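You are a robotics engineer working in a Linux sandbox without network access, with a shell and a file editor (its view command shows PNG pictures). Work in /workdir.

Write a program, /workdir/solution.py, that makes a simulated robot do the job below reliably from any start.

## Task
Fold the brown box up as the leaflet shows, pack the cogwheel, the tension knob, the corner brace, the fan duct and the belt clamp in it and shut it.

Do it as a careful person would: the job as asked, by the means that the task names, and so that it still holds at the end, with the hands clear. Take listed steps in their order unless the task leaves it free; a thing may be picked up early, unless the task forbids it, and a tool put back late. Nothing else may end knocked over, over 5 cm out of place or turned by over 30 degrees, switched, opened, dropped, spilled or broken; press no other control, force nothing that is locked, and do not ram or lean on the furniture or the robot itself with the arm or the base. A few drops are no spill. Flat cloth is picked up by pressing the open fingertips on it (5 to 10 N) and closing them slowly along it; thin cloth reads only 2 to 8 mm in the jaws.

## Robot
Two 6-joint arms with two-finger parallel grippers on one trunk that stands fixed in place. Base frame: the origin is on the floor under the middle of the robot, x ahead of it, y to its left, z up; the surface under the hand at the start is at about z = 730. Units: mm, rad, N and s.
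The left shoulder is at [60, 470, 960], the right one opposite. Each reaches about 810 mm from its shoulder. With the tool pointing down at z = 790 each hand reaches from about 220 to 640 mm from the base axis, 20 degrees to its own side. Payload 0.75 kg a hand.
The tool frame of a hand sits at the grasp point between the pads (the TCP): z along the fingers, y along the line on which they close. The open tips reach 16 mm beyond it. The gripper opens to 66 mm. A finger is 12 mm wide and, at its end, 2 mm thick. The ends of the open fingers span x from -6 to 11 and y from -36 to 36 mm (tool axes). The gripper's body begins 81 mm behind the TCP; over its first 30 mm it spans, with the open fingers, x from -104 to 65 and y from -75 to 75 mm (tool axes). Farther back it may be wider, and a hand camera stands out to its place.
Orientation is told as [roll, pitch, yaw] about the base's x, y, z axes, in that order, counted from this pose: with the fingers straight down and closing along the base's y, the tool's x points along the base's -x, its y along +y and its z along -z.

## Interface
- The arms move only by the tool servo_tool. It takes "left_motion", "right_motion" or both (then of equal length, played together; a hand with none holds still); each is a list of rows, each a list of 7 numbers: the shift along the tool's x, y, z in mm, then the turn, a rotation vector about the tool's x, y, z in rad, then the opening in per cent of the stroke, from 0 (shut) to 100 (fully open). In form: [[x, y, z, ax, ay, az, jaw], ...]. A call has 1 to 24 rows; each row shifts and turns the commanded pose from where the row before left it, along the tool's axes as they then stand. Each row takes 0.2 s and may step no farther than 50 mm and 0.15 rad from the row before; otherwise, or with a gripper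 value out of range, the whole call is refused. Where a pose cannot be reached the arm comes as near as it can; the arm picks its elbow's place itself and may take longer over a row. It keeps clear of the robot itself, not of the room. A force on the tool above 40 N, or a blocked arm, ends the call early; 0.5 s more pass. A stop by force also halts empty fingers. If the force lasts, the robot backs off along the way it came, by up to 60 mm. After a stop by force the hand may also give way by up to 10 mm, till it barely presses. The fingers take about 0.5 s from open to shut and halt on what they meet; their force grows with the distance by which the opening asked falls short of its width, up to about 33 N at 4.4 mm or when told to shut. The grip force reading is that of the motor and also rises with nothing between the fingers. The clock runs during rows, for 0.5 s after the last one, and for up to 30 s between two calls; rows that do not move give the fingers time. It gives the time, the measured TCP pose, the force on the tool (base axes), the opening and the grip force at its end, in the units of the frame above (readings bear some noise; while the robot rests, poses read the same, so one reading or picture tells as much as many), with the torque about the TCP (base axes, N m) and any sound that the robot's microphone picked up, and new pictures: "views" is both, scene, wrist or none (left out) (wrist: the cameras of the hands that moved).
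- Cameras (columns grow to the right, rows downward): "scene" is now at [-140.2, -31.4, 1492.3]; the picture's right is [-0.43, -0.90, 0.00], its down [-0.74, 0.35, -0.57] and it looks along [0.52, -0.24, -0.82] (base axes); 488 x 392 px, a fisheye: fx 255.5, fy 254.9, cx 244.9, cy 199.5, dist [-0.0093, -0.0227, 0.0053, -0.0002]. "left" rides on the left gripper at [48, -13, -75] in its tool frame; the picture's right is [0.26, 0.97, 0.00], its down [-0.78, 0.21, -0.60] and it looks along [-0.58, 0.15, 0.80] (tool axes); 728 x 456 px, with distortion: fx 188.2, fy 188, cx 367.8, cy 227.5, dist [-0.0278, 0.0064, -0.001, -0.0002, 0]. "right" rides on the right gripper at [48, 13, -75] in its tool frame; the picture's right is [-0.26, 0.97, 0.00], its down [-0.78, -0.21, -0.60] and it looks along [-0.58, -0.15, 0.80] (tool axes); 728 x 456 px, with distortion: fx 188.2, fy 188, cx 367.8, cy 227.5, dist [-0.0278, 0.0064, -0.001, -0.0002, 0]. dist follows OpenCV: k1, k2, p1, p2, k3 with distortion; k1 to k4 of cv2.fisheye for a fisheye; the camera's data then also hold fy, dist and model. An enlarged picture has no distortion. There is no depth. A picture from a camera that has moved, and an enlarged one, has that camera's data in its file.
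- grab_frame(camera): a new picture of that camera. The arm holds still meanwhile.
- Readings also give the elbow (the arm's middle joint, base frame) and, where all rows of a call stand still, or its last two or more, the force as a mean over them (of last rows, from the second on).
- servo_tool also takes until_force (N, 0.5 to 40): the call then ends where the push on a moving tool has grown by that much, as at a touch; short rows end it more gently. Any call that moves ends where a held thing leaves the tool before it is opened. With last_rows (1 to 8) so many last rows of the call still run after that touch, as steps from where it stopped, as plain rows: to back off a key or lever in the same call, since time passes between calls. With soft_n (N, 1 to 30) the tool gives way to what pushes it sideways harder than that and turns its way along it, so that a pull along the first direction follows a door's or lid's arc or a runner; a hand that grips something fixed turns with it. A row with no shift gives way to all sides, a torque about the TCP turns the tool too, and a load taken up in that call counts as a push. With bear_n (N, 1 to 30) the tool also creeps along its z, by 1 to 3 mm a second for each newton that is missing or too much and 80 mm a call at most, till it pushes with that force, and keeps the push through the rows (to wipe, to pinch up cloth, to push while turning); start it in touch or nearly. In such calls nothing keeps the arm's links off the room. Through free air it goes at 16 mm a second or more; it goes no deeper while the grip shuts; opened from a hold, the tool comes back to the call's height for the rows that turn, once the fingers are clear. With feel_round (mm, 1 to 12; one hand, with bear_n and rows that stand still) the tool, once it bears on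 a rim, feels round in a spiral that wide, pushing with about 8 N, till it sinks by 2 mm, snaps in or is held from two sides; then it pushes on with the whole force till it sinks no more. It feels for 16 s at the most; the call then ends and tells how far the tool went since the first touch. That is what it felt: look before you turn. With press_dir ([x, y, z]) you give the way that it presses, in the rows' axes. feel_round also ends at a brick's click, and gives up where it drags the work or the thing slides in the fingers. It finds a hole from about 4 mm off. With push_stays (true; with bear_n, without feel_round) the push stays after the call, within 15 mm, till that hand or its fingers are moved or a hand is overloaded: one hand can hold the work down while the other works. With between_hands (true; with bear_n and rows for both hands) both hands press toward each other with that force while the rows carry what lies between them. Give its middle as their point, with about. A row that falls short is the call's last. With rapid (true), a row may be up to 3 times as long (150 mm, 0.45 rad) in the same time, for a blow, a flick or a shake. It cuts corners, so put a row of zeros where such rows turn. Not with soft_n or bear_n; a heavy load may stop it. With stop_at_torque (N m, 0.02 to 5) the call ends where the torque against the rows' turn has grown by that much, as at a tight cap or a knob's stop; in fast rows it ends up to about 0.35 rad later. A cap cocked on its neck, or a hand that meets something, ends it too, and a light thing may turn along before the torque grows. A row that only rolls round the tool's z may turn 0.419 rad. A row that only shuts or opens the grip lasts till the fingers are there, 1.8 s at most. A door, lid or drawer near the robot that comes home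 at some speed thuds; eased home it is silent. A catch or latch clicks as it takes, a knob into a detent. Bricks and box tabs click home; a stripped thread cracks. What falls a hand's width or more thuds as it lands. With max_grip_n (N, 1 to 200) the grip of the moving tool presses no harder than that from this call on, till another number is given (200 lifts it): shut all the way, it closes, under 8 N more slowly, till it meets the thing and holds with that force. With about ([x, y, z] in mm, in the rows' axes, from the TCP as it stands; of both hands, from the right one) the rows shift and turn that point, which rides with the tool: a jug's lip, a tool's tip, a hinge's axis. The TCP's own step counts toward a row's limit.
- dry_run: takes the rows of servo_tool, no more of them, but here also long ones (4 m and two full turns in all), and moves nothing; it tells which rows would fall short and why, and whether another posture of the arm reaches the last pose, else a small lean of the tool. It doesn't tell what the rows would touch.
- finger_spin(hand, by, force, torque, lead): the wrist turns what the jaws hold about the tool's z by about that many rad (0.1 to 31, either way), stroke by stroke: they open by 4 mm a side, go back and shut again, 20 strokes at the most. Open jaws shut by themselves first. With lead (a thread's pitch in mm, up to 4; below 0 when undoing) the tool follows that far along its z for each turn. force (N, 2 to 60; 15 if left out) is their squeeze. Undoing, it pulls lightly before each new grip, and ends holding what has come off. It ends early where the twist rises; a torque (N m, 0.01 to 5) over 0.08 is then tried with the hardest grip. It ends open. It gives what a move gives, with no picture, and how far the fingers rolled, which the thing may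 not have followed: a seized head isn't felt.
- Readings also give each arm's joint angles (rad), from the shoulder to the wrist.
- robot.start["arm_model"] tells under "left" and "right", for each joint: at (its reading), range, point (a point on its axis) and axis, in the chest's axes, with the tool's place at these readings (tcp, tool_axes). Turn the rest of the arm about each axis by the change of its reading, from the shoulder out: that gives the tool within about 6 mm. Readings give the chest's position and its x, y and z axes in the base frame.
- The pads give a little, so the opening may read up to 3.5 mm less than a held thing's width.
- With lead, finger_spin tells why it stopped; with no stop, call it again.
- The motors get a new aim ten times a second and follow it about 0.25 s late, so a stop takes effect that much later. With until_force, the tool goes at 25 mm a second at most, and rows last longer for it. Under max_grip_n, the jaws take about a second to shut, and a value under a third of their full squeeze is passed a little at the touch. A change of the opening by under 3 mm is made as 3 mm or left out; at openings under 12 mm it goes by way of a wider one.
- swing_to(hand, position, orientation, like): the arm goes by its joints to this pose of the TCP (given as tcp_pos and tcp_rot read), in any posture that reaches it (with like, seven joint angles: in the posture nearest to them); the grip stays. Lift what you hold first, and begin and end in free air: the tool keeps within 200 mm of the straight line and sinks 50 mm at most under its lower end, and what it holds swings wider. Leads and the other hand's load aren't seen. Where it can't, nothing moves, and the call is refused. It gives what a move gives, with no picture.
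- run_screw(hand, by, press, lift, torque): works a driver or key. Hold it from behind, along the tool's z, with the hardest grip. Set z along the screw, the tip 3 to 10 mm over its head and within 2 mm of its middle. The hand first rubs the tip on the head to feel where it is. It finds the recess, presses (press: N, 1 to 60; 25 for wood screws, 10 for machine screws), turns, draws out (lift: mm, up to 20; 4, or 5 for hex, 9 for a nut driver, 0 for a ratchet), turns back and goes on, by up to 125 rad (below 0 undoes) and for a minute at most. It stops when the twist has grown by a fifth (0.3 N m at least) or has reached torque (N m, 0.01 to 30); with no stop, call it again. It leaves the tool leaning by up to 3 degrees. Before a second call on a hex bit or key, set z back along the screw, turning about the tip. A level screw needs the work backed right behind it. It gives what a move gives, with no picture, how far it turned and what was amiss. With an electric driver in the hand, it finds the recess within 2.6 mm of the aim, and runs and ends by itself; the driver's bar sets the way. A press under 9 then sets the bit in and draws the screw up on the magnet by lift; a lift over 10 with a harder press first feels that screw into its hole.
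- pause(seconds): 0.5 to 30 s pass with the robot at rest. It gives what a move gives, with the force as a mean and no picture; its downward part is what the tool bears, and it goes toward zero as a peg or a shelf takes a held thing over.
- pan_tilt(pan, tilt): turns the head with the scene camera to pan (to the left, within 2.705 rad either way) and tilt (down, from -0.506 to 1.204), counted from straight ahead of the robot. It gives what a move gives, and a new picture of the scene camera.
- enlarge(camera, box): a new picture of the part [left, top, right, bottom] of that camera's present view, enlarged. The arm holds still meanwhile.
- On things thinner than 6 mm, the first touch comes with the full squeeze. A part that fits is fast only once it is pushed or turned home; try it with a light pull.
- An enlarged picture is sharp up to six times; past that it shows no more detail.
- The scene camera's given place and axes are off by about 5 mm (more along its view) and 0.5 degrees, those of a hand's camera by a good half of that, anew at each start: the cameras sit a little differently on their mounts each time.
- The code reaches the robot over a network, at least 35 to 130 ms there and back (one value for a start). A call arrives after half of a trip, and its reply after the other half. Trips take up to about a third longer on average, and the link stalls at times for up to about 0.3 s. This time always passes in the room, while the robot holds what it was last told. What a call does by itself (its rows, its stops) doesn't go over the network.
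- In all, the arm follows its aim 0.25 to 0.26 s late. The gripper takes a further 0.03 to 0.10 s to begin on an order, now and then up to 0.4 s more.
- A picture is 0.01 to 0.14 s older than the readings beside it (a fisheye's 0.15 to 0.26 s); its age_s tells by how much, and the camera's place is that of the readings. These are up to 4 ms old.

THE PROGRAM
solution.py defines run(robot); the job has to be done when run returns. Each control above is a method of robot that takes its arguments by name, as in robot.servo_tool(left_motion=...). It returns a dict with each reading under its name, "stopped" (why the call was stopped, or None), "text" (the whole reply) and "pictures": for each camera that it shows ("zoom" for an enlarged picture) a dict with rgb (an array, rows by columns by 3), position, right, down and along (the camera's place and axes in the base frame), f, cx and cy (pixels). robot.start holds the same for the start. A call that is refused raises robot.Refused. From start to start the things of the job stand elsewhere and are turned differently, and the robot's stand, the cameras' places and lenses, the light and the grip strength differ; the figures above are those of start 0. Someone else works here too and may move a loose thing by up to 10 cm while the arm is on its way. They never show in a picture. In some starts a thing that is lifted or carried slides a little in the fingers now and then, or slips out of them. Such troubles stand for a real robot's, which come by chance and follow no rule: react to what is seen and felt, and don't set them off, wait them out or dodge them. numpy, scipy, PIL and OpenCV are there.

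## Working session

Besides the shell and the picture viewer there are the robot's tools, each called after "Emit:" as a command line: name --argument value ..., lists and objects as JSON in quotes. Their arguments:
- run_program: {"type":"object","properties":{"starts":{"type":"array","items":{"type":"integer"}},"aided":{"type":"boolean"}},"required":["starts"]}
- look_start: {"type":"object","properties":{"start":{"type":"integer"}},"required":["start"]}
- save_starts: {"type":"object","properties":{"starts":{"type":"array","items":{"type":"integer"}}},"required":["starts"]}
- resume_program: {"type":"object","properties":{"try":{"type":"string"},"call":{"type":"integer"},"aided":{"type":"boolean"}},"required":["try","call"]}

Start 0 reads:
clock: 0.0
left_tcp_pos: [315.2, 160.6, 1038.7]
left_tcp_rot: [0.009, 0.009, -0.002]
left_wrist_force: [0.4, 0.7, 0.8]
left_ft_torque: [-0.02, 0.0, 0.03]
left_width: 66.0
left_grip_force: 0.1
left_joint angles: [0.88, 0.15, 0.0, 1.452, 0.002, 1.552, 0.878]
left_elbow: [126.0, 390.1, 1248.0]
right_tcp_pos: [279.1, -79.0, 1055.3]
right_tcp_rot: [-0.012, 0.007, 0.0]
right_wrist_force: [-0.6, -0.4, -0.3]
right_ft_torque: [0.05, 0.04, 0.01]
right_width: 66.0
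right_grip_force: 0.0
right_joint angles: [1.059, 0.326, 0.0, 1.145, 0.0, 1.684, 1.059]
right_elbow: [134.9, -337.0, 1225.1]
chest position: [0.0, -0.1, 959.9]
chest axes: [[1.0, 0.0, 0.0], [0.0, 1.0, 0.0], [0.0, 0.0, 1.0]]
head pan, tilt: [-0.44, 0.965]
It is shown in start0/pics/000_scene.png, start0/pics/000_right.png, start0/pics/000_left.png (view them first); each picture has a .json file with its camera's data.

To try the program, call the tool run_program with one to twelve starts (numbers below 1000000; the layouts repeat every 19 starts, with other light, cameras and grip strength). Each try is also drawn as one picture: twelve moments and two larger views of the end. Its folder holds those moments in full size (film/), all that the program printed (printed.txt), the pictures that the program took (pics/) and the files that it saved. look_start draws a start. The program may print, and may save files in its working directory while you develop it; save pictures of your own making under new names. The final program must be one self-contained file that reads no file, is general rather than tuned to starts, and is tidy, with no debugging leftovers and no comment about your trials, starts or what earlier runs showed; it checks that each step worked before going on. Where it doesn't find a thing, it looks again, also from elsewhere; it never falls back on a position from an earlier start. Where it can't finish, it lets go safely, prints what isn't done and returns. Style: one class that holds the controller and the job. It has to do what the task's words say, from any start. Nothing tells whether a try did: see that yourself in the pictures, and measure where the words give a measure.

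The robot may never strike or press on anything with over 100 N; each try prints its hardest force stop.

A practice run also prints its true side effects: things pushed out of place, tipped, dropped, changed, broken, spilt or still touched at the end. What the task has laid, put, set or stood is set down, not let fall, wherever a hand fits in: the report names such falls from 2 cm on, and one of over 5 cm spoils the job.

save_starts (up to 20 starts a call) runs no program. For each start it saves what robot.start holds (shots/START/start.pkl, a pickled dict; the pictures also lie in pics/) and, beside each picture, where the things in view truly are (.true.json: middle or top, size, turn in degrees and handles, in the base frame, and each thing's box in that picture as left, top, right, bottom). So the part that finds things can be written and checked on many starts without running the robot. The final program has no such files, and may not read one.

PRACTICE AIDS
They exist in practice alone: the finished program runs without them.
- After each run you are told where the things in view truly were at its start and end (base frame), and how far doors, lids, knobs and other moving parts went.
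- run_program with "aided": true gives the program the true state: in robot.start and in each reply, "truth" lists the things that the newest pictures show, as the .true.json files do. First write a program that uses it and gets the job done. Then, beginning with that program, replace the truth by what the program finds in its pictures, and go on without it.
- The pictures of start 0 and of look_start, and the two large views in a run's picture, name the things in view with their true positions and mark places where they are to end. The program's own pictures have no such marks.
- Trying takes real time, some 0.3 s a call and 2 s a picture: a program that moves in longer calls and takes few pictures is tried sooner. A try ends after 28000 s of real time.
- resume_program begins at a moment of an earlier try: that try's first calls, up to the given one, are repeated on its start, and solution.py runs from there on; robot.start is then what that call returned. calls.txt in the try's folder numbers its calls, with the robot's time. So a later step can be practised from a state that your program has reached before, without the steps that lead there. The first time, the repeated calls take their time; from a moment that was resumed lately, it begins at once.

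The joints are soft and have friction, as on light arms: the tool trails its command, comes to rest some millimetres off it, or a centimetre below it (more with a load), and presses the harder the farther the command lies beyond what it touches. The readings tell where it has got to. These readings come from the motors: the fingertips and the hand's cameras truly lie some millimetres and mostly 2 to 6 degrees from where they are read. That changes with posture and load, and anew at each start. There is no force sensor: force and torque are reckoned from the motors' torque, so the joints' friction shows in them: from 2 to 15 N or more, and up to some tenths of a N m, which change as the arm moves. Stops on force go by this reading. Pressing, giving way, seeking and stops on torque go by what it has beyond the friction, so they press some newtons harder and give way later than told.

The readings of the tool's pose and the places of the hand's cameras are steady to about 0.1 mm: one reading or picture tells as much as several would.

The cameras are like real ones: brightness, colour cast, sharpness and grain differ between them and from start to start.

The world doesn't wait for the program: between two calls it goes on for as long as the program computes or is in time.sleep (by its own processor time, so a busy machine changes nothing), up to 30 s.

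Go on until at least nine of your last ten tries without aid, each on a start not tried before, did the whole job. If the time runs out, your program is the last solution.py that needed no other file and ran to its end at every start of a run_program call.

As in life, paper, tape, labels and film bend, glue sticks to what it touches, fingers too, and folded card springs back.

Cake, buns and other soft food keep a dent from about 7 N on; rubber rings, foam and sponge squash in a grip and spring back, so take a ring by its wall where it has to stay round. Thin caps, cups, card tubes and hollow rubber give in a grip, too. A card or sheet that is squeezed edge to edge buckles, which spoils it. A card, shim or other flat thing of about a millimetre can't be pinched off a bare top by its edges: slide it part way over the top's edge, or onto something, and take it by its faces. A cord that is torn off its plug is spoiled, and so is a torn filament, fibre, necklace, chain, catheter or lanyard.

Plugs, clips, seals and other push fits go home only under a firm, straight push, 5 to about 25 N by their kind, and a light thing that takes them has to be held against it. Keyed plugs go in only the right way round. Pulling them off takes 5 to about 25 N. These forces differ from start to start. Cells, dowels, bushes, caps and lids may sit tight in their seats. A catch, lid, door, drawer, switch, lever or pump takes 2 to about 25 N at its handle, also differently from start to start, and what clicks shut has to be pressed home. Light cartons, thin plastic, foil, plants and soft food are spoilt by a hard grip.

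```bash
cd /workdir; ls -laR . | head -100; nproc; free -g; python3 -c "import cv2, numpy, scipy; print(cv2.__version__, numpy.__version__, scipy.__version__)"; python3 --version; pip list 2>/dev/null
```

```text
.:
total 16
drwxr-xr-x  4 agent agent 4096 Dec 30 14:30 .
drwxr-xr-x 22 root  root  4096 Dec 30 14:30 ..
drwxr-xr-x  2 agent agent 4096 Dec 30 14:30 pics
drwxr-xr-x  3 agent agent 4096 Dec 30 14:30 start0

./pics:
total 8
drwxr-xr-x 2 agent agent 4096 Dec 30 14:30 .
drwxr-xr-x 4 agent agent 4096 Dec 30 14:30 ..

./start0:
total 12
drwxr-xr-x 3 agent agent 4096 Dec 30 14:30 .
drwxr-xr-x 4 agent agent 4096 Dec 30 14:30 ..
drwxr-xr-x 2 agent agent 4096 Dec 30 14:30 pics

./start0/pics:
total 1180
drwxr-xr-x 2 agent agent   4096 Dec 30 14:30 .
drwxr-xr-x 3 agent agent   4096 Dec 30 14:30 ..
-rw-r--r-- 1 agent agent    274 Jan  1  1970 000_left.json
-rw-r--r-- 1 agent agent 443972 Jan  1  1970 000_left.png
-rw-r--r-- 1 agent agent    275 Jan  1  1970 000_right.json
-rw-r--r-- 1 agent agent 485912 Jan  1  1970 000_right.png
-rw-r--r-- 1 agent agent    275 Jan  1  1970 000_scene.json
-rw-r--r-- 1 agent agent 250746 Jan  1  1970 000_scene.png
2
               total        used        free      shared  buff/cache   available
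Mem:               3           0           3           0           0           3
Swap:              0           0           0
4.12.0 2.3.5 1.16.1
Python 3.13.15
```

View /workdir/start0/pics/000_scene.png

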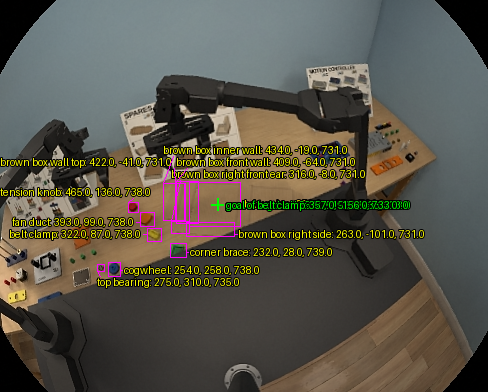

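View /workdir/start0/pics/000_right.png

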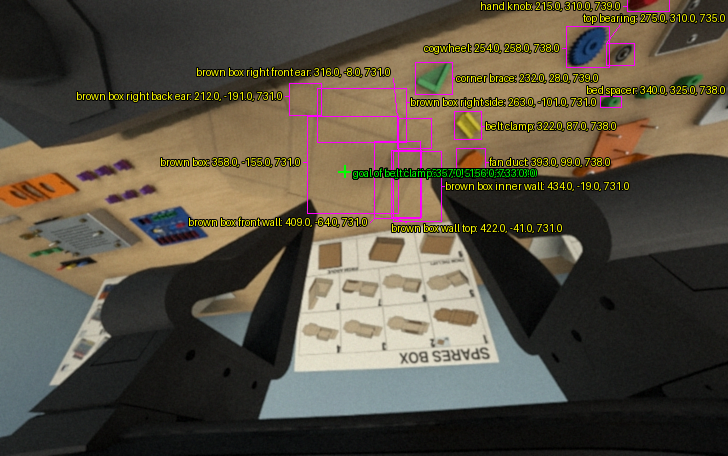

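View /workdir/start0/pics/000_left.png

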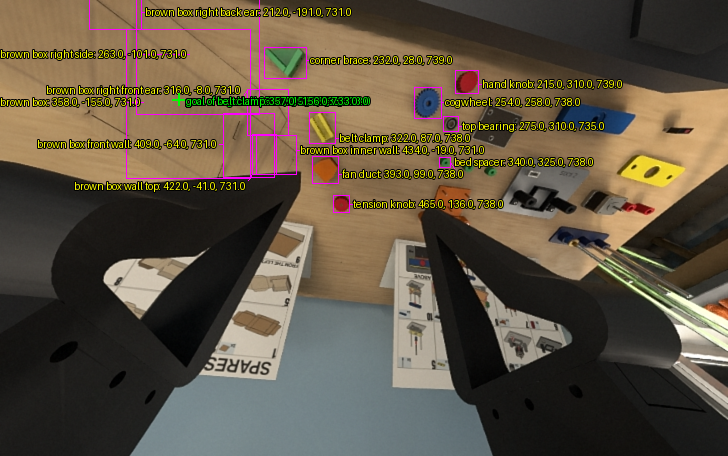

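Emit:
save_starts --starts '[0,1,2,3,4,5,6,7,8,9,10,11,12,13,14,15,16,17,18]'

```text
shots/0: start.pkl, pics/000_scene.true.json, pics/000_right.true.json, pics/000_left.true.json
shots/1: start.pkl, pics/000_scene.true.json, pics/000_right.true.json, pics/000_left.true.json
shots/2: start.pkl, pics/000_scene.true.json, pics/000_right.true.json, pics/000_left.true.json
shots/3: start.pkl, pics/000_scene.true.json, pics/000_right.true.json, pics/000_left.true.json
shots/4: start.pkl, pics/000_scene.true.json, pics/000_right.true.json, pics/000_left.true.json
shots/5: start.pkl, pics/000_scene.true.json, pics/000_right.true.json, pics/000_left.true.json
shots/6: start.pkl, pics/000_scene.true.json, pics/000_right.true.json, pics/000_left.true.json
shots/7: start.pkl, pics/000_scene.true.json, pics/000_right.true.json, pics/000_left.true.json
shots/8: start.pkl, pics/000_scene.true.json, pics/000_right.true.json, pics/000_left.true.json
shots/9: start.pkl, pics/000_scene.true.json, pics/000_right.true.json, pics/000_left.true.json
shots/10: start.pkl, pics/000_scene.true.json, pics/000_right.true.json, pics/000_left.true.json
shots/11: start.pkl, pics/000_scene.true.json, pics/000_right.true.json, pics/000_left.true.json
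shots/12: start.pkl, pics/000_scene.true.json, pics/000_right.true.json, pics/000_left.true.json
shots/13: start.pkl, pics/000_scene.true.json, pics/000_right.true.json, pics/000_left.true.json
shots/14: start.pkl, pics/000_scene.true.json, pics/000_right.true.json, pics/000_left.true.json
shots/15: start.pkl, pics/000_scene.true.json, pics/000_right.true.json, pics/000_left.true.json
shots/16: start.pkl, pics/000_scene.true.json, pics/000_right.true.json, pics/000_left.true.json
shots/17: start.pkl, pics/000_scene.true.json, pics/000_right.true.json, pics/000_left.true.json
shots/18: start.pkl, pics/000_scene.true.json, pics/000_right.true.json, pics/000_left.true.json
```

```bash
cd /workdir; cat start0/pics/*.json; ls -R shots | head -30
```

```text
{"position": [267.2, 147.5, 1113.3], "right": [-0.2541, 0.9671, 0.0106], "down": [0.7818, 0.199, 0.5908], "along": [0.5693, 0.1585, -0.8067], "f": 188.2, "cx": 367.8, "cy": 227.5, "fy": 188.0, "dist": [-0.0278, 0.0064, -0.001, -0.0002, 0], "model": "radial", "age_s": 0.128}{"position": [232.9, -66.0, 1129.1], "right": [0.256, 0.9665, -0.0142], "down": [0.7801, -0.1978, 0.5935], "along": [0.5709, -0.163, -0.8047], "f": 188.2, "cx": 367.8, "cy": 227.5, "fy": 188.0, "dist": [-0.0278, 0.0064, -0.001, -0.0002, 0], "model": "radial", "age_s": 0.107}{"position": [-140.2, -31.4, 1492.3], "right": [-0.4258, -0.9048, 0.0], "down": [-0.7439, 0.3501, -0.5692], "along": [0.515, -0.2423, -0.8222], "f": 255.5, "cx": 244.9, "cy": 199.5, "fy": 254.9, "dist": [-0.0093, -0.0227, 0.0053, -0.0002], "model": "fisheye", "age_s": 0.226}shots:
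0
1
10
11
12
13
14
15
16
17
18
2
3
4
5
6
7
8
9

shots/0:
pics
start.pkl

shots/0/pics:
000_left.json
000_left.png
000_left.true.json
000_right.json
```

```bash
cd /workdir; python3 -c "
import json,pickle
for c in ['scene','right','left']:
    d=json.load(open(f'shots/0/pics/000_{c}.true.json'))
    print(c, type(d))
    if isinstance(d,dict):
        for k,v in d.items():
            if isinstance(v,list):
                print(k)
                for x in v: print('   ',x)
            else: print(k,v)
    else:
        for x in d: print('  ',x)
s=pickle.load(open('shots/0/start.pkl','rb'))
for k,v in s.items():
    if k!='pictures': print(k,':',v)
for k,v in s['pictures'].items(): print(k,{a:(b if a!='rgb' else b.shape) for a,b in v.items()})
"
```

```text
scene <class 'dict'>
time_s 0.0
things
    {'name': 'brown box', 'centre': [358.0, -155.0, 731.0], 'size': [173.0, 163.0, 3.0], 'yaw': 151.0, 'tilt': 0, 'foot_top_z': [730.0, 733.0], 'box': [189, 182, 240, 226]}
    {'name': 'cogwheel', 'centre': [254.0, 258.0, 738.0], 'size': [41.0, 41.0, 17.0], 'yaw': 2.0, 'tilt': 0, 'foot_top_z': [730.0, 747.0], 'box': [108, 262, 120, 276]}
    {'name': 'brown box inside', 'top': [357.0, -156.0, 733.0], 'size': [146.0, 126.0], 'yaw': 151.0}
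    {'name': 'tension knob', 'centre': [465.0, 136.0, 738.0], 'size': [34.0, 34.0, 17.0], 'yaw': -57.0, 'tilt': 0, 'foot_top_z': [730.0, 747.0], 'box': [128, 202, 138, 212]}
    {'name': 'corner brace', 'centre': [232.0, 28.0, 739.0], 'size': [40.0, 40.0, 18.0], 'yaw': 146.0, 'tilt': 0, 'foot_top_z': [730.0, 748.0], 'box': [170, 243, 186, 257]}
    {'name': 'fan duct', 'centre': [393.0, 99.0, 738.0], 'size': [38.0, 40.0, 17.0], 'yaw': 47.0, 'tilt': 0, 'foot_top_z': [730.0, 747.0], 'box': [140, 212, 154, 226]}
    {'name': 'belt clamp', 'centre': [322.0, 87.0, 738.0], 'size': [42.0, 24.0, 17.0], 'yaw': 38.0, 'tilt': 0, 'foot_top_z': [730.0, 747.0], 'box': [147, 228, 161, 241]}
    {'name': 'brown box right side', 'centre': [263.0, -101.0, 731.0], 'moves': 'turns', 'axis': [0.49, 0.87, 0.0], 'pivot': [283.0, -112.0, 731.0], 'now': -0.0, 'shut_open': [90.0, 0.0], 'box': [186, 222, 234, 236]}
    {'name': 'brown box right front ear', 'centre': [316.0, -8.0, 731.0], 'handles': [[330.0, 9.0, 731.0]], 'moves': 'turns', 'axis': [0.87, -0.49, 0.0], 'pivot': [301.0, -33.0, 731.0], 'now': -0.0, 'shut_open': [90.0, 0.0], 'box': [171, 221, 189, 233]}
    {'name': 'top bearing', 'centre': [275.0, 310.0, 735.0], 'size': [22.0, 22.0, 11.0], 'yaw': -90.0, 'tilt': 0, 'foot_top_z': [730.0, 741.0], 'box': [97, 264, 104, 271]}
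    {'name': 'bed spacer', 'centre': [340.0, 325.0, 738.0], 'size': [16.0, 16.0, 16.0], 'yaw': -90.0, 'tilt': 0, 'foot_top_z': [730.0, 746.0]}
    {'name': 'brown box right back ear', 'centre': [212.0, -191.0, 731.0], 'handles': [[206.0, -210.0, 731.0]], 'moves': 'turns', 'axis': [-0.87, 0.49, 0.0], 'pivot': [224.0, -169.0, 731.0], 'now': 0.0, 'shut_open': [90.0, 0.0]}
    {'name': 'brown box front wall', 'centre': [409.0, -64.0, 731.0], 'moves': 'turns', 'axis': [0.87, -0.49, 0.0], 'pivot': [398.0, -84.0, 731.0], 'now': -0.0, 'shut_open': [90.0, 0.0], 'box': [176, 181, 198, 223]}
    {'name': 'hand knob', 'centre': [215.0, 310.0, 739.0], 'size': [28.0, 28.0, 18.0], 'yaw': -90.0, 'tilt': 0, 'foot_top_z': [730.0, 748.0]}
    {'name': 'brown box wall top', 'centre': [422.0, -41.0, 731.0], 'moves': 'turns', 'axis': [0.87, -0.49, 0.0], 'pivot': [420.0, -44.0, 731.0], 'now': -0.0, 'shut_open': [90.0, 0.0], 'box': [175, 183, 185, 220]}
    {'name': 'brown box inner wall', 'centre': [434.0, -19.0, 731.0], 'handles': [[441.0, -7.0, 731.0]], 'moves': 'turns', 'axis': [0.87, -0.49, 0.0], 'pivot': [424.0, -39.0, 731.0], 'now': -0.0, 'shut_open': [90.0, 0.0], 'box': [163, 183, 184, 220]}
right <class 'dict'>
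time_s 0.0
things
    {'name': 'brown box', 'centre': [358.0, -155.0, 731.0], 'size': [173.0, 163.0, 3.0], 'yaw': 151.0, 'tilt': 0, 'foot_top_z': [730.0, 733.0], 'box': [307, 116, 398, 213]}
    {'name': 'cogwheel', 'centre': [254.0, 258.0, 738.0], 'size': [41.0, 41.0, 17.0], 'yaw': 2.0, 'tilt': 0, 'foot_top_z': [730.0, 747.0], 'box': [566, 26, 609, 67]}
    {'name': 'brown box inside', 'top': [357.0, -156.0, 733.0], 'size': [146.0, 126.0], 'yaw': 151.0}
    {'name': 'tension knob', 'centre': [465.0, 136.0, 738.0], 'size': [34.0, 34.0, 17.0], 'yaw': -57.0, 'tilt': 0, 'foot_top_z': [730.0, 747.0]}
    {'name': 'corner brace', 'centre': [232.0, 28.0, 739.0], 'size': [40.0, 40.0, 18.0], 'yaw': 146.0, 'tilt': 0, 'foot_top_z': [730.0, 748.0], 'box': [415, 62, 452, 94]}
    {'name': 'fan duct', 'centre': [393.0, 99.0, 738.0], 'size': [38.0, 40.0, 17.0], 'yaw': 47.0, 'tilt': 0, 'foot_top_z': [730.0, 747.0], 'box': [456, 148, 485, 171]}
    {'name': 'belt clamp', 'centre': [322.0, 87.0, 738.0], 'size': [42.0, 24.0, 17.0], 'yaw': 38.0, 'tilt': 0, 'foot_top_z': [730.0, 747.0], 'box': [454, 111, 481, 139]}
    {'name': 'brown box right side', 'centre': [263.0, -101.0, 731.0], 'moves': 'turns', 'axis': [0.49, 0.87, 0.0], 'pivot': [283.0, -112.0, 731.0], 'now': -0.0, 'shut_open': [90.0, 0.0], 'box': [317, 88, 406, 142]}
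    {'name': 'brown box right front ear', 'centre': [316.0, -8.0, 731.0], 'handles': [[330.0, 9.0, 731.0]], 'moves': 'turns', 'axis': [0.87, -0.49, 0.0], 'pivot': [301.0, -33.0, 731.0], 'now': -0.0, 'shut_open': [90.0, 0.0], 'box': [397, 118, 431, 148]}
    {'name': 'top bearing', 'centre': [275.0, 310.0, 735.0], 'size': [22.0, 22.0, 11.0], 'yaw': -90.0, 'tilt': 0, 'foot_top_z': [730.0, 741.0], 'box': [606, 43, 634, 65]}
    {'name': 'bed spacer', 'centre': [340.0, 325.0, 738.0], 'size': [16.0, 16.0, 16.0], 'yaw': -90.0, 'tilt': 0, 'foot_top_z': [730.0, 746.0], 'box': [600, 96, 621, 107]}
    {'name': 'brown box right back ear', 'centre': [212.0, -191.0, 731.0], 'handles': [[206.0, -210.0, 731.0]], 'moves': 'turns', 'axis': [-0.87, 0.49, 0.0], 'pivot': [224.0, -169.0, 731.0], 'now': 0.0, 'shut_open': [90.0, 0.0], 'box': [289, 83, 321, 115]}
    {'name': 'brown box front wall', 'centre': [409.0, -64.0, 731.0], 'moves': 'turns', 'axis': [0.87, -0.49, 0.0], 'pivot': [398.0, -84.0, 731.0], 'now': -0.0, 'shut_open': [90.0, 0.0], 'box': [374, 141, 420, 218]}
    {'name': 'hand knob', 'centre': [215.0, 310.0, 739.0], 'size': [28.0, 28.0, 18.0], 'yaw': -90.0, 'tilt': 0, 'foot_top_z': [730.0, 748.0], 'box': [627, -11, 669, 11]}
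    {'name': 'brown box wall top', 'centre': [422.0, -41.0, 731.0], 'moves': 'turns', 'axis': [0.87, -0.49, 0.0], 'pivot': [420.0, -44.0, 731.0], 'now': -0.0, 'shut_open': [90.0, 0.0], 'box': [391, 150, 421, 217]}
    {'name': 'brown box inner wall', 'centre': [434.0, -19.0, 731.0], 'handles': [[441.0, -7.0, 731.0]], 'moves': 'turns', 'axis': [0.87, -0.49, 0.0], 'pivot': [424.0, -39.0, 731.0], 'now': -0.0, 'shut_open': [90.0, 0.0], 'box': [393, 151, 441, 221]}
left <class 'dict'>
time_s 0.0
things
    {'name': 'brown box', 'centre': [358.0, -155.0, 731.0], 'size': [173.0, 163.0, 3.0], 'yaw': 151.0, 'tilt': 0, 'foot_top_z': [730.0, 733.0], 'box': [126, 29, 250, 178]}
    {'name': 'cogwheel', 'centre': [254.0, 258.0, 738.0], 'size': [41.0, 41.0, 17.0], 'yaw': 2.0, 'tilt': 0, 'foot_top_z': [730.0, 747.0], 'box': [414, 87, 441, 118]}
    {'name': 'brown box inside', 'top': [357.0, -156.0, 733.0], 'size': [146.0, 126.0], 'yaw': 151.0}
    {'name': 'tension knob', 'centre': [465.0, 136.0, 738.0], 'size': [34.0, 34.0, 17.0], 'yaw': -57.0, 'tilt': 0, 'foot_top_z': [730.0, 747.0], 'box': [333, 195, 349, 212]}
    {'name': 'corner brace', 'centre': [232.0, 28.0, 739.0], 'size': [40.0, 40.0, 18.0], 'yaw': 146.0, 'tilt': 0, 'foot_top_z': [730.0, 748.0], 'box': [264, 47, 306, 78]}
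    {'name': 'fan duct', 'centre': [393.0, 99.0, 738.0], 'size': [38.0, 40.0, 17.0], 'yaw': 47.0, 'tilt': 0, 'foot_top_z': [730.0, 747.0], 'box': [312, 156, 338, 183]}
    {'name': 'belt clamp', 'centre': [322.0, 87.0, 738.0], 'size': [42.0, 24.0, 17.0], 'yaw': 38.0, 'tilt': 0, 'foot_top_z': [730.0, 747.0], 'box': [309, 112, 335, 143]}
    {'name': 'brown box right side', 'centre': [263.0, -101.0, 731.0], 'moves': 'turns', 'axis': [0.49, 0.87, 0.0], 'pivot': [283.0, -112.0, 731.0], 'now': -0.0, 'shut_open': [90.0, 0.0], 'box': [136, -7, 259, 114]}
    {'name': 'brown box right front ear', 'centre': [316.0, -8.0, 731.0], 'handles': [[330.0, 9.0, 731.0]], 'moves': 'turns', 'axis': [0.87, -0.49, 0.0], 'pivot': [301.0, -33.0, 731.0], 'now': -0.0, 'shut_open': [90.0, 0.0], 'box': [247, 89, 288, 135]}
    {'name': 'top bearing', 'centre': [275.0, 310.0, 735.0], 'size': [22.0, 22.0, 11.0], 'yaw': -90.0, 'tilt': 0, 'foot_top_z': [730.0, 741.0], 'box': [443, 116, 458, 131]}
    {'name': 'bed spacer', 'centre': [340.0, 325.0, 738.0], 'size': [16.0, 16.0, 16.0], 'yaw': -90.0, 'tilt': 0, 'foot_top_z': [730.0, 746.0], 'box': [439, 157, 450, 167]}
    {'name': 'brown box right back ear', 'centre': [212.0, -191.0, 731.0], 'handles': [[206.0, -210.0, 731.0]], 'moves': 'turns', 'axis': [-0.87, 0.49, 0.0], 'pivot': [224.0, -169.0, 731.0], 'now': 0.0, 'shut_open': [90.0, 0.0], 'box': [89, -9, 141, 29]}
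    {'name': 'brown box front wall', 'centre': [409.0, -64.0, 731.0], 'moves': 'turns', 'axis': [0.87, -0.49, 0.0], 'pivot': [398.0, -84.0, 731.0], 'now': -0.0, 'shut_open': [90.0, 0.0], 'box': [223, 113, 274, 177]}
    {'name': 'hand knob', 'centre': [215.0, 310.0, 739.0], 'size': [28.0, 28.0, 18.0], 'yaw': -90.0, 'tilt': 0, 'foot_top_z': [730.0, 748.0], 'box': [455, 70, 478, 93]}
    {'name': 'brown box wall top', 'centre': [422.0, -41.0, 731.0], 'moves': 'turns', 'axis': [0.87, -0.49, 0.0], 'pivot': [420.0, -44.0, 731.0], 'now': -0.0, 'shut_open': [90.0, 0.0], 'box': [252, 134, 276, 174]}
    {'name': 'brown box inner wall', 'centre': [434.0, -19.0, 731.0], 'handles': [[441.0, -7.0, 731.0]], 'moves': 'turns', 'axis': [0.87, -0.49, 0.0], 'pivot': [424.0, -39.0, 731.0], 'now': -0.0, 'shut_open': [90.0, 0.0], 'box': [256, 135, 296, 174]}
stopped : None
text : clock: 0.0
left_tcp_pos: [315.2, 160.6, 1038.7]
left_tcp_rot: [0.009, 0.009, -0.002]
left_wrist_force: [0.4, 0.7, 0.8]
left_ft_torque: [-0.02, 0.0, 0.03]
left_width: 66.0
left_grip_force: 0.1
left_joint angles: [0.88, 0.15, 0.0, 1.452, 0.002, 1.552, 0.878]
left_elbow: [126.0, 390.1, 1248.0]
right_tcp_pos: [279.1, -79.0, 1055.3]
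right_tcp_rot: [-0.012, 0.007, 0.0]
right_wrist_force: [-0.6, -0.4, -0.3]
right_ft_torque: [0.05, 0.04, 0.01]
right_width: 66.0
right_grip_force: 0.0
right_joint angles: [1.059, 0.326, 0.0, 1.145, 0.0, 1.684, 1.059]
right_elbow: [134.9, -337.0, 1225.1]
chest position: [0.0, -0.1, 959.9]
chest axes: [[1.0, 0.0, 0.0], [0.0, 1.0, 0.0], [0.0, 0.0, 1.0]]
head pan, tilt: [-0.44, 0.965]
clock : 0.0
left_tcp_pos : [315.2, 160.6, 1038.7]
left_tcp_rot : [0.009, 0.009, -0.002]
left_wrist_force : [0.4, 0.7, 0.8]
left_ft_torque : [-0.02, 0.0, 0.03]
left_width : 66.0
left_grip_force : 0.1
left_joint angles : [0.88, 0.15, 0.0, 1.452, 0.002, 1.552, 0.878]
left_elbow : [126.0, 390.1, 1248.0]
right_tcp_pos : [279.1, -79.0, 1055.3]
right_tcp_rot : [-0.012, 0.007, 0.0]
right_wrist_force : [-0.6, -0.4, -0.3]
right_ft_torque : [0.05, 0.04, 0.01]
right_width : 66.0
right_grip_force : 0.0
right_joint angles : [1.059, 0.326, 0.0, 1.145, 0.0, 1.684, 1.059]
right_elbow : [134.9, -337.0, 1225.1]
chest position : [0.0, -0.1, 959.9]
chest axes : [[1.0, 0.0, 0.0], [0.0, 1.0, 0.0], [0.0, 0.0, 1.0]]
head pan, tilt : [-0.44, 0.965]
arm_model : {'left': {'at': [0.88, 0.14957, 0.00017, 1.45246, 0.00192, 1.55195, 0.8779], 'range': [[-3.05433, 3.05433], [-1.81514, 1.22173], [0.0, 0.0], [0.03491, 3.10669], [-3.05433, 3.05433], [-1.8326, 2.19911], [-3.05433, 3.05433]], 'point': [[60.0, 470.0, -48.1], [60.0, 470.0, 0.0], [60.0, 470.0, 0.0], [126.0, 390.1, 287.8], [253.4, 236.1, 281.5], [317.0, 159.0, 278.4], [316.1, 159.9, 173.6]], 'axis': [[0.0, 0.0, -1.0], [0.7708, 0.6371, 0.0], [0.0, 0.0, 0.0], [0.7708, 0.6371, 0.0], [-0.6368, 0.7704, 0.0313], [0.7707, 0.6372, -0.0019], [0.0094, -0.0085, 0.9999]], 'slides': [False, False, False, False, False, False, False], 'tcp': [315.2, 160.7, 78.6], 'tool_axes': [[-1.0, 0.0013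, 0.0087], [0.0014, 1.0, 0.0084], [-0.0086, 0.0085, -0.9999]]}, 'right': {'at': [1.05994, 0.3262, 0.0, 1.14441, 0.00017, 1.68494, 1.05872], 'range': [[-3.05433, 3.05433], [-1.81514, 1.22173], [0.0, 0.0], [0.03491, 3.10669], [-3.05433, 3.05433], [-1.8326, 2.19911], [-3.05433, 3.05433]], 'point': [[60.0, -470.0, -48.0], [60.0, -470.0, 0.0], [60.0, -470.0, 0.0], [134.6, -336.9, 265.1], [231.9, -163.3, 285.1], [280.5, -76.5, 295.1], [279.8, -77.8, 190.3]], 'axis': [[0.0, 0.0, 1.0], [-0.8723, 0.4889, 0.0], [0.0, 0.0, 0.0], [-0.8723, 0.4889, 0.0], [0.4864, 0.868, 0.0999], [-0.8724, 0.4889, 0.0002], [-0.0071, -0.0122, -0.9999]], 'slides': [False, False, False, False, False, False, False], 'tcp': [279.2, -79.0, 95.3], 'tool_axes': [[-1.0, -0.0005, 0.0063], [-0.0006, 0.9999, -0.0122], [-0.0063, -0.0122, -0.9999]]}}
scene {'position': array([-140.2,  -31.4, 1492.3]), 'right': array([-0.4258, -0.9048,  0.    ]), 'down': array([-0.7439,  0.3501, -0.5692]), 'along': array([ 0.515 , -0.2423, -0.8222]), 'f': 255.5, 'cx': 244.9, 'cy': 199.5, 'fy': 254.9, 'dist': array([-0.0093, -0.0227,  0.0053, -0.0002]), 'model': 'fisheye', 'age_s': 0.226, 'rgb': (392, 488, 3)}
right {'position': array([ 232.9,  -66. , 1129.1]), 'right': array([ 0.256 ,  0.9665, -0.0142]), 'down': array([ 0.7801, -0.1978,  0.5935]), 'along': array([ 0.5709, -0.163 , -0.8047]), 'f': 188.2, 'cx': 367.8, 'cy': 227.5, 'fy': 188.0, 'dist': array([-0.0278,  0.0064, -0.001 , -0.0002,  0.    ]), 'model': 'radial', 'age_s': 0.107, 'rgb': (456, 728, 3)}
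left {'position': array([ 267.2,  147.5, 1113.3]), 'right': array([-0.2541,  0.9671,  0.0106]), 'down': array([0.7818, 0.199 , 0.5908]), 'along': array([ 0.5693,  0.1585, -0.8067]), 'f': 188.2, 'cx': 367.8, 'cy': 227.5, 'fy': 188.0, 'dist': array([-0.0278,  0.0064, -0.001 , -0.0002,  0.    ]), 'model': 'radial', 'age_s': 0.128, 'rgb': (456, 728, 3)}
```

View /workdir/shots/0/pics/000_right.png

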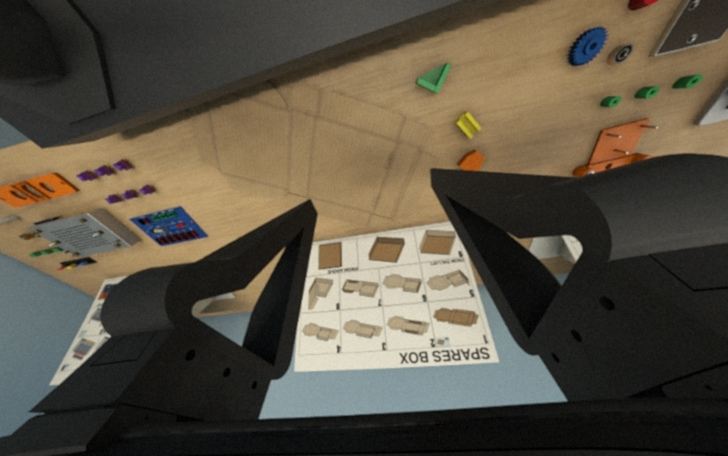

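```bash
cd /workdir; mkdir -p v; python3 -c "
import json,pickle,cv2,numpy as np
ims=[]
for i in range(19):
    s=pickle.load(open(f'shots/{i}/start.pkl','rb'))
    im=s['pictures']['scene']['rgb'][:,:,::-1].copy()
    cv2.putText(im,str(i),(10,30),0,1,(0,255,255),2)
    ims.append(im)
    th={}
    for c in ['scene','right','left']:
        for t in json.load(open(f'shots/{i}/pics/000_{c}.true.json'))['things']: th[t['name']]=t
    b=th.get('brown box'); 
    print(i,b['centre'],b['size'],b['yaw'],th.get('brown box inside',{}).get('size'),'pan',s['head pan, tilt'],'chest',s['chest position'])
    print('    ',[(n,th[n]['centre'],th[n]['size'],th[n]['yaw']) if n in th else (n,None) for n in ['cogwheel','tension knob','corner brace','fan duct','belt clamp']])
    print('    ',[n for n in th if n not in ['cogwheel','tension knob','corner brace','fan duct','belt clamp']])
ims.append(ims[0]*0)
cv2.imwrite('v/m1.png',np.vstack([np.hstack(ims[r*3:r*3+3]) for r in range(3)]))
cv2.imwrite('v/m2.png',np.vstack([np.hstack(ims[9+r*3:9+r*3+3]) for r in range(3)]))
"
```

```text
0 [358.0, -155.0, 731.0] [173.0, 163.0, 3.0] 151.0 [146.0, 126.0] pan [-0.44, 0.965] chest [0.0, -0.1, 959.9]
     [('cogwheel', [254.0, 258.0, 738.0], [41.0, 41.0, 17.0], 2.0), ('tension knob', [465.0, 136.0, 738.0], [34.0, 34.0, 17.0], -57.0), ('corner brace', [232.0, 28.0, 739.0], [40.0, 40.0, 18.0], 146.0), ('fan duct', [393.0, 99.0, 738.0], [38.0, 40.0, 17.0], 47.0), ('belt clamp', [322.0, 87.0, 738.0], [42.0, 24.0, 17.0], 38.0)]
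     ['brown box', 'brown box inside', 'brown box right side', 'brown box right front ear', 'top bearing', 'bed spacer', 'brown box right back ear', 'brown box front wall', 'hand knob', 'brown box wall top', 'brown box inner wall']
1 [323.0, -155.0, 731.0] [173.0, 163.0, 3.0] -174.0 [146.0, 126.0] pan [-0.354, 0.681] chest [-0.1, 0.0, 959.8]
     [('cogwheel', [411.0, 16.0, 738.0], [41.0, 41.0, 17.0], 160.0), ('tension knob', [499.0, 68.0, 738.0], [34.0, 34.0, 17.0], 29.0), ('corner brace', [321.0, 162.0, 739.0], [40.0, 40.0, 18.0], -71.0), ('fan duct', [498.0, -4.0, 738.0], [38.0, 40.0, 17.0], -153.0), ('belt clamp', [409.0, 110.0, 738.0], [42.0, 24.0, 17.0], 2.0)]
     ['brown box', 'brown box inside', 'brown box inner wall', 'top bearing', 'brown box wall top', 'hand knob', 'bed spacer', 'brown box front wall', 'brown box left front ear', 'brown box back wall', 'brown box right side']
2 [350.0, -135.0, 731.0] [173.0, 163.0, 3.0] -155.0 [146.0, 126.0] pan [-0.286, 1.201] chest [0.0, -0.0, 960.1]
     [('cogwheel', [547.0, 27.0, 738.0], [41.0, 41.0, 17.0], 64.0), ('tension knob', [432.0, 163.0, 738.0], [34.0, 34.0, 17.0], -47.0), ('corner brace', [400.0, 86.0, 739.0], [40.0, 40.0, 18.0], 57.0), ('fan duct', [528.0, -46.0, 738.0], [38.0, 40.0, 17.0], -59.0), ('belt clamp', [266.0, 102.0, 738.0], [42.0, 24.0, 17.0], 69.0)]
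     ['brown box', 'brown box inside', 'bed spacer', 'top bearing', 'brown box left front ear', 'hand knob', 'brown box inner wall', 'brown box wall top', 'brown box front wall', 'brown box right side']
3 [299.0, -277.0, 731.0] [173.0, 163.0, 3.0] 172.0 [146.0, 126.0] pan [-0.41, 0.681] chest [0.1, -0.1, 959.8]
     [('cogwheel', [518.0, 119.0, 738.0], [41.0, 41.0, 17.0], -20.0), ('tension knob', [384.0, -2.0, 738.0], [34.0, 34.0, 17.0], -79.0), ('corner brace', [455.0, -47.0, 739.0], [40.0, 40.0, 18.0], -99.0), ('fan duct', [273.0, 85.0, 738.0], [38.0, 40.0, 17.0], 72.0), ('belt clamp', [398.0, 106.0, 738.0], [42.0, 24.0, 17.0], -98.0)]
     ['brown box', 'brown box inside', 'brown box left side', 'brown box left back ear', 'brown box left front ear', 'brown box back wall', 'brown box front wall', 'brown box left lid wing', 'brown box wall top', 'box leaflet', 'brown box inner wall']
4 [350.0, -141.0, 731.0] [173.0, 163.0, 3.0] 165.0 [146.0, 126.0] pan [-0.141, 1.183] chest [-0.0, 0.1, 960.0]
     [('cogwheel', [459.0, 106.0, 738.0], [41.0, 41.0, 17.0], 20.0), ('tension knob', [385.0, 124.0, 738.0], [34.0, 34.0, 17.0], 110.0), ('corner brace', [350.0, 237.0, 739.0], [40.0, 40.0, 18.0], -95.0), ('fan duct', [529.0, 185.0, 738.0], [38.0, 40.0, 17.0], -88.0), ('belt clamp', [307.0, 127.0, 738.0], [42.0, 24.0, 17.0], -105.0)]
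     ['brown box', 'brown box inside', 'brown box front wall', 'brown box right side', 'brown box wall top', 'brown box right front ear', 'bed spacer', 'brown box inner wall', 'brown box back wall', 'brown box left side']
5 [335.0, -93.0, 731.0] [173.0, 163.0, 3.0] 172.0 [146.0, 126.0] pan [-0.276, 0.756] chest [-0.1, -0.1, 959.9]
     [('cogwheel', [511.0, 274.0, 738.0], [41.0, 41.0, 17.0], -123.0), ('tension knob', [527.0, 44.0, 738.0], [34.0, 34.0, 17.0], 127.0), ('corner brace', [401.0, 141.0, 739.0], [40.0, 40.0, 18.0], -25.0), ('fan duct', [302.0, 245.0, 738.0], [38.0, 40.0, 17.0], 179.0), ('belt clamp', [587.0, 135.0, 738.0], [42.0, 24.0, 17.0], -148.0)]
     ['brown box', 'brown box inside', 'brown box front wall', 'brown box wall top', 'brown box inner wall', 'top bearing', 'brown box left front ear', 'brown box right front ear', 'hand knob', 'brown box left side', 'bed spacer']
6 [434.0, -216.0, 731.0] [173.0, 163.0, 3.0] 144.0 [146.0, 126.0] pan [0.162, 0.73] chest [-0.0, 0.1, 960.0]
     [('cogwheel', [492.0, 30.0, 738.0], [41.0, 41.0, 17.0], 18.0), ('tension knob', [423.0, 24.0, 738.0], [34.0, 34.0, 17.0], 28.0), ('corner brace', [307.0, 68.0, 739.0], [40.0, 40.0, 18.0], 67.0), ('fan duct', [555.0, 14.0, 738.0], [38.0, 40.0, 17.0], 97.0), ('belt clamp', [587.0, 120.0, 738.0], [42.0, 24.0, 17.0], 140.0)]
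     ['brown box', 'brown box inside', 'top bearing', 'hand knob', 'bed spacer', 'bed plate', 'brown box right side', 'bed arm', 'brown box right back ear']
7 [438.0, -230.0, 731.0] [173.0, 163.0, 3.0] 175.0 [146.0, 126.0] pan [-0.318, 0.593] chest [-0.0, 0.1, 960.0]
     [('cogwheel', [310.0, 88.0, 738.0], [41.0, 41.0, 17.0], -22.0), ('tension knob', [624.0, 105.0, 738.0], [34.0, 34.0, 17.0], 96.0), ('corner brace', [415.0, 3.0, 739.0], [40.0, 40.0, 18.0], -96.0), ('fan duct', [494.0, 56.0, 738.0], [38.0, 40.0, 17.0], -9.0), ('belt clamp', [431.0, 88.0, 738.0], [42.0, 24.0, 17.0], 29.0)]
     ['brown box', 'brown box inside', 'brown box right side', 'brown box right front ear', 'brown box front wall', 'brown box wall top', 'brown box inner wall', 'brown box right back ear', 'brown box back wall', 'brown box left side', 'brown box left front ear']
8 [318.0, -180.0, 731.0] [173.0, 163.0, 3.0] 157.0 [146.0, 126.0] pan [-0.574, 1.201] chest [-0.1, -0.0, 960.0]
     [('cogwheel', [344.0, 192.0, 738.0], [41.0, 41.0, 17.0], -134.0), ('tension knob', [521.0, -59.0, 738.0], [34.0, 34.0, 17.0], -169.0), ('corner brace', [507.0, 0.0, 739.0], [40.0, 40.0, 18.0], 3.0), ('fan duct', [342.0, 64.0, 738.0], [38.0, 40.0, 17.0], 27.0), ('belt clamp', [566.0, 43.0, 738.0], [42.0, 24.0, 17.0], 131.0)]
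     ['brown box', 'brown box inside', 'bed spacer', 'top bearing', 'brown box front wall', 'brown box wall top', 'brown box inner wall', 'hand knob', 'brown box right side', 'brown box right front ear', 'brown box left side']
9 [380.0, -225.0, 731.0] [173.0, 163.0, 3.0] -164.0 [146.0, 126.0] pan [-0.178, 0.901] chest [-0.2, 0.1, 960.1]
     [('cogwheel', [407.0, 48.0, 738.0], [41.0, 41.0, 17.0], 83.0), ('tension knob', [579.0, 140.0, 738.0], [34.0, 34.0, 17.0], -173.0), ('corner brace', [535.0, 10.0, 739.0], [40.0, 40.0, 18.0], 16.0), ('fan duct', [561.0, 239.0, 738.0], [38.0, 40.0, 17.0], 144.0), ('belt clamp', [295.0, 61.0, 738.0], [42.0, 24.0, 17.0], -101.0)]
     ['brown box', 'brown box inside', 'brown box front wall', 'brown box wall top', 'brown box inner wall', 'brown box left side', 'brown box left front ear', 'brown box right side', 'brown box right front ear', 'brown box back wall', 'brown box left back ear']
10 [321.0, -185.0, 731.0] [173.0, 163.0, 3.0] -170.0 [146.0, 126.0] pan [-0.168, 0.757] chest [0.0, 0.0, 959.9]
     [('cogwheel', [368.0, 197.0, 738.0], [41.0, 41.0, 17.0], 84.0), ('tension knob', [448.0, 1.0, 738.0], [34.0, 34.0, 17.0], -81.0), ('corner brace', [520.0, -98.0, 739.0], [40.0, 40.0, 18.0], -62.0), ('fan duct', [527.0, 124.0, 738.0], [38.0, 40.0, 17.0], 13.0), ('belt clamp', [382.0, 117.0, 738.0], [42.0, 24.0, 17.0], 131.0)]
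     ['brown box', 'brown box inside', 'bed spacer', 'top bearing', 'brown box left front ear', 'brown box inner wall', 'brown box left side', 'brown box back wall', 'hand knob', 'brown box wall top', 'brown box left back ear']
11 [351.0, -155.0, 731.0] [173.0, 163.0, 3.0] 172.0 [146.0, 126.0] pan [-0.515, 1.201] chest [0.0, 0.0, 959.9]
     [('cogwheel', [500.0, 232.0, 738.0], [41.0, 41.0, 17.0], -151.0), ('tension knob', [248.0, 57.0, 738.0], [34.0, 34.0, 17.0], -107.0), ('corner brace', [581.0, 122.0, 739.0], [40.0, 40.0, 18.0], 138.0), ('fan duct', [370.0, 88.0, 738.0], [38.0, 40.0, 17.0], 46.0), ('belt clamp', [500.0, 161.0, 738.0], [42.0, 24.0, 17.0], -88.0)]
     ['brown box', 'brown box inside', 'brown box front wall', 'brown box right side', 'top bearing', 'bed spacer', 'brown box wall top', 'brown box inner wall', 'brown box right front ear', 'hand knob', 'brown box left side']
12 [316.0, -167.0, 731.0] [173.0, 163.0, 3.0] 164.0 [146.0, 126.0] pan [-0.508, 0.834] chest [0.0, -0.0, 959.8]
     [('cogwheel', [430.0, 77.0, 738.0], [41.0, 41.0, 17.0], 86.0), ('tension knob', [253.0, 250.0, 738.0], [34.0, 34.0, 17.0], 25.0), ('corner brace', [298.0, 82.0, 739.0], [40.0, 40.0, 18.0], 137.0), ('fan duct', [549.0, 121.0, 738.0], [38.0, 40.0, 17.0], -92.0), ('belt clamp', [338.0, 258.0, 738.0], [42.0, 24.0, 17.0], 40.0)]
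     ['brown box', 'brown box inside', 'brown box front wall', 'brown box wall top', 'brown box inner wall', 'bed spacer', 'top bearing', 'brown box left front ear', 'brown box right front ear', 'hand knob', 'brown box left side']
13 [322.0, -258.0, 731.0] [173.0, 163.0, 3.0] 178.0 [146.0, 126.0] pan [-0.511, 0.803] chest [-0.2, 0.2, 960.0]
     [('cogwheel', [554.0, -8.0, 738.0], [41.0, 41.0, 17.0], -63.0), ('tension knob', [479.0, -78.0, 738.0], [34.0, 34.0, 17.0], -48.0), ('corner brace', [273.0, 19.0, 739.0], [40.0, 40.0, 18.0], 77.0), ('fan duct', [431.0, 52.0, 738.0], [38.0, 40.0, 17.0], -5.0), ('belt clamp', [350.0, 6.0, 738.0], [42.0, 24.0, 17.0], -32.0)]
     ['brown box', 'brown box inside', 'brown box left back ear', 'brown box back wall', 'brown box left side', 'brown box inner wall', 'brown box wall top', 'brown box left lid wing', 'brown box lid', 'brown box front wall', 'brown box left front ear']
14 [389.0, -227.0, 731.0] [173.0, 163.0, 3.0] 146.0 [146.0, 126.0] pan [0.403, 0.993] chest [0.0, -0.1, 960.0]
     [('cogwheel', [476.0, 40.0, 738.0], [41.0, 41.0, 17.0], 91.0), ('tension knob', [359.0, -4.0, 738.0], [34.0, 34.0, 17.0], -152.0), ('corner brace', [271.0, 124.0, 739.0], [40.0, 40.0, 18.0], 155.0), ('fan duct', [378.0, 88.0, 738.0], [38.0, 40.0, 17.0], 11.0), ('belt clamp', [370.0, 178.0, 738.0], [42.0, 24.0, 17.0], -114.0)]
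     ['brown box', 'brown box inside', 'brown box right side', 'brown box front wall', 'brown box right front ear', 'brown box wall top', 'brown box back wall', 'brown box inner wall', 'brown box right back ear', 'brown box left side', 'brown box left front ear']
15 [311.0, -186.0, 731.0] [173.0, 163.0, 3.0] 172.0 [146.0, 126.0] pan [0.222, 0.805] chest [-0.1, 0.2, 959.8]
     [('cogwheel', [427.0, 52.0, 738.0], [41.0, 41.0, 17.0], 23.0), ('tension knob', [492.0, -100.0, 738.0], [34.0, 34.0, 17.0], 3.0), ('corner brace', [331.0, 64.0, 739.0], [40.0, 40.0, 18.0], 176.0), ('fan duct', [285.0, 196.0, 738.0], [38.0, 40.0, 17.0], 158.0), ('belt clamp', [230.0, 105.0, 738.0], [42.0, 24.0, 17.0], -29.0)]
     ['brown box', 'brown box inside', 'brown box left side', 'brown box left back ear', 'brown box back wall', 'brown box front wall', 'brown box left front ear', 'brown box wall top', 'brown box right side', 'brown box inner wall', 'brown box right back ear']
16 [295.0, -123.0, 731.0] [173.0, 163.0, 3.0] 173.0 [146.0, 126.0] pan [0.576, 1.155] chest [-0.1, 0.2, 960.0]
     [('cogwheel', [490.0, 151.0, 738.0], [41.0, 41.0, 17.0], 41.0), ('tension knob', [471.0, 63.0, 738.0], [34.0, 34.0, 17.0], 164.0), ('corner brace', [336.0, 131.0, 739.0], [40.0, 40.0, 18.0], -38.0), ('fan duct', [414.0, 153.0, 738.0], [38.0, 40.0, 17.0], -152.0), ('belt clamp', [299.0, 295.0, 738.0], [42.0, 24.0, 17.0], 168.0)]
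     ['brown box', 'brown box inside', 'brown box front wall', 'brown box left front ear', 'brown box wall top', 'brown box left side', 'brown box inner wall', 'brown box right front ear', 'brown box right side', 'brown box back wall', 'brown box left back ear']
17 [341.0, -87.0, 731.0] [173.0, 163.0, 3.0] 148.0 [146.0, 126.0] pan [-0.145, 0.691] chest [0.1, -0.1, 959.9]
     [('cogwheel', [551.0, 142.0, 738.0], [41.0, 41.0, 17.0], -98.0), ('tension knob', [290.0, 128.0, 738.0], [34.0, 34.0, 17.0], -72.0), ('corner brace', [438.0, 136.0, 739.0], [40.0, 40.0, 18.0], -58.0), ('fan duct', [395.0, 281.0, 738.0], [38.0, 40.0, 17.0], 65.0), ('belt clamp', [470.0, 208.0, 738.0], [42.0, 24.0, 17.0], -79.0)]
     ['brown box', 'brown box inside', 'brown box front wall', 'brown box wall top', 'brown box right front ear', 'brown box inner wall', 'brown box right side', 'brown box left front ear', 'brown box left side', 'bed spacer', 'brown box back wall']
18 [404.0, -144.0, 731.0] [173.0, 163.0, 3.0] 170.0 [146.0, 126.0] pan [0.414, 1.105] chest [0.1, 0.1, 959.9]
     [('cogwheel', [613.0, 172.0, 738.0], [41.0, 41.0, 17.0], -156.0), ('tension knob', [462.0, 131.0, 738.0], [34.0, 34.0, 17.0], 95.0), ('corner brace', [564.0, 105.0, 739.0], [40.0, 40.0, 18.0], -170.0), ('fan duct', [473.0, 245.0, 738.0], [38.0, 40.0, 17.0], 7.0), ('belt clamp', [398.0, 122.0, 738.0], [42.0, 24.0, 17.0], 79.0)]
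     ['brown box', 'brown box inside', 'brown box right side', 'top bearing', 'bed spacer', 'hand knob', 'brown box right front ear', 'brown box front wall', 'brown box right back ear', 'brown box wall top', 'brown box back wall']
```

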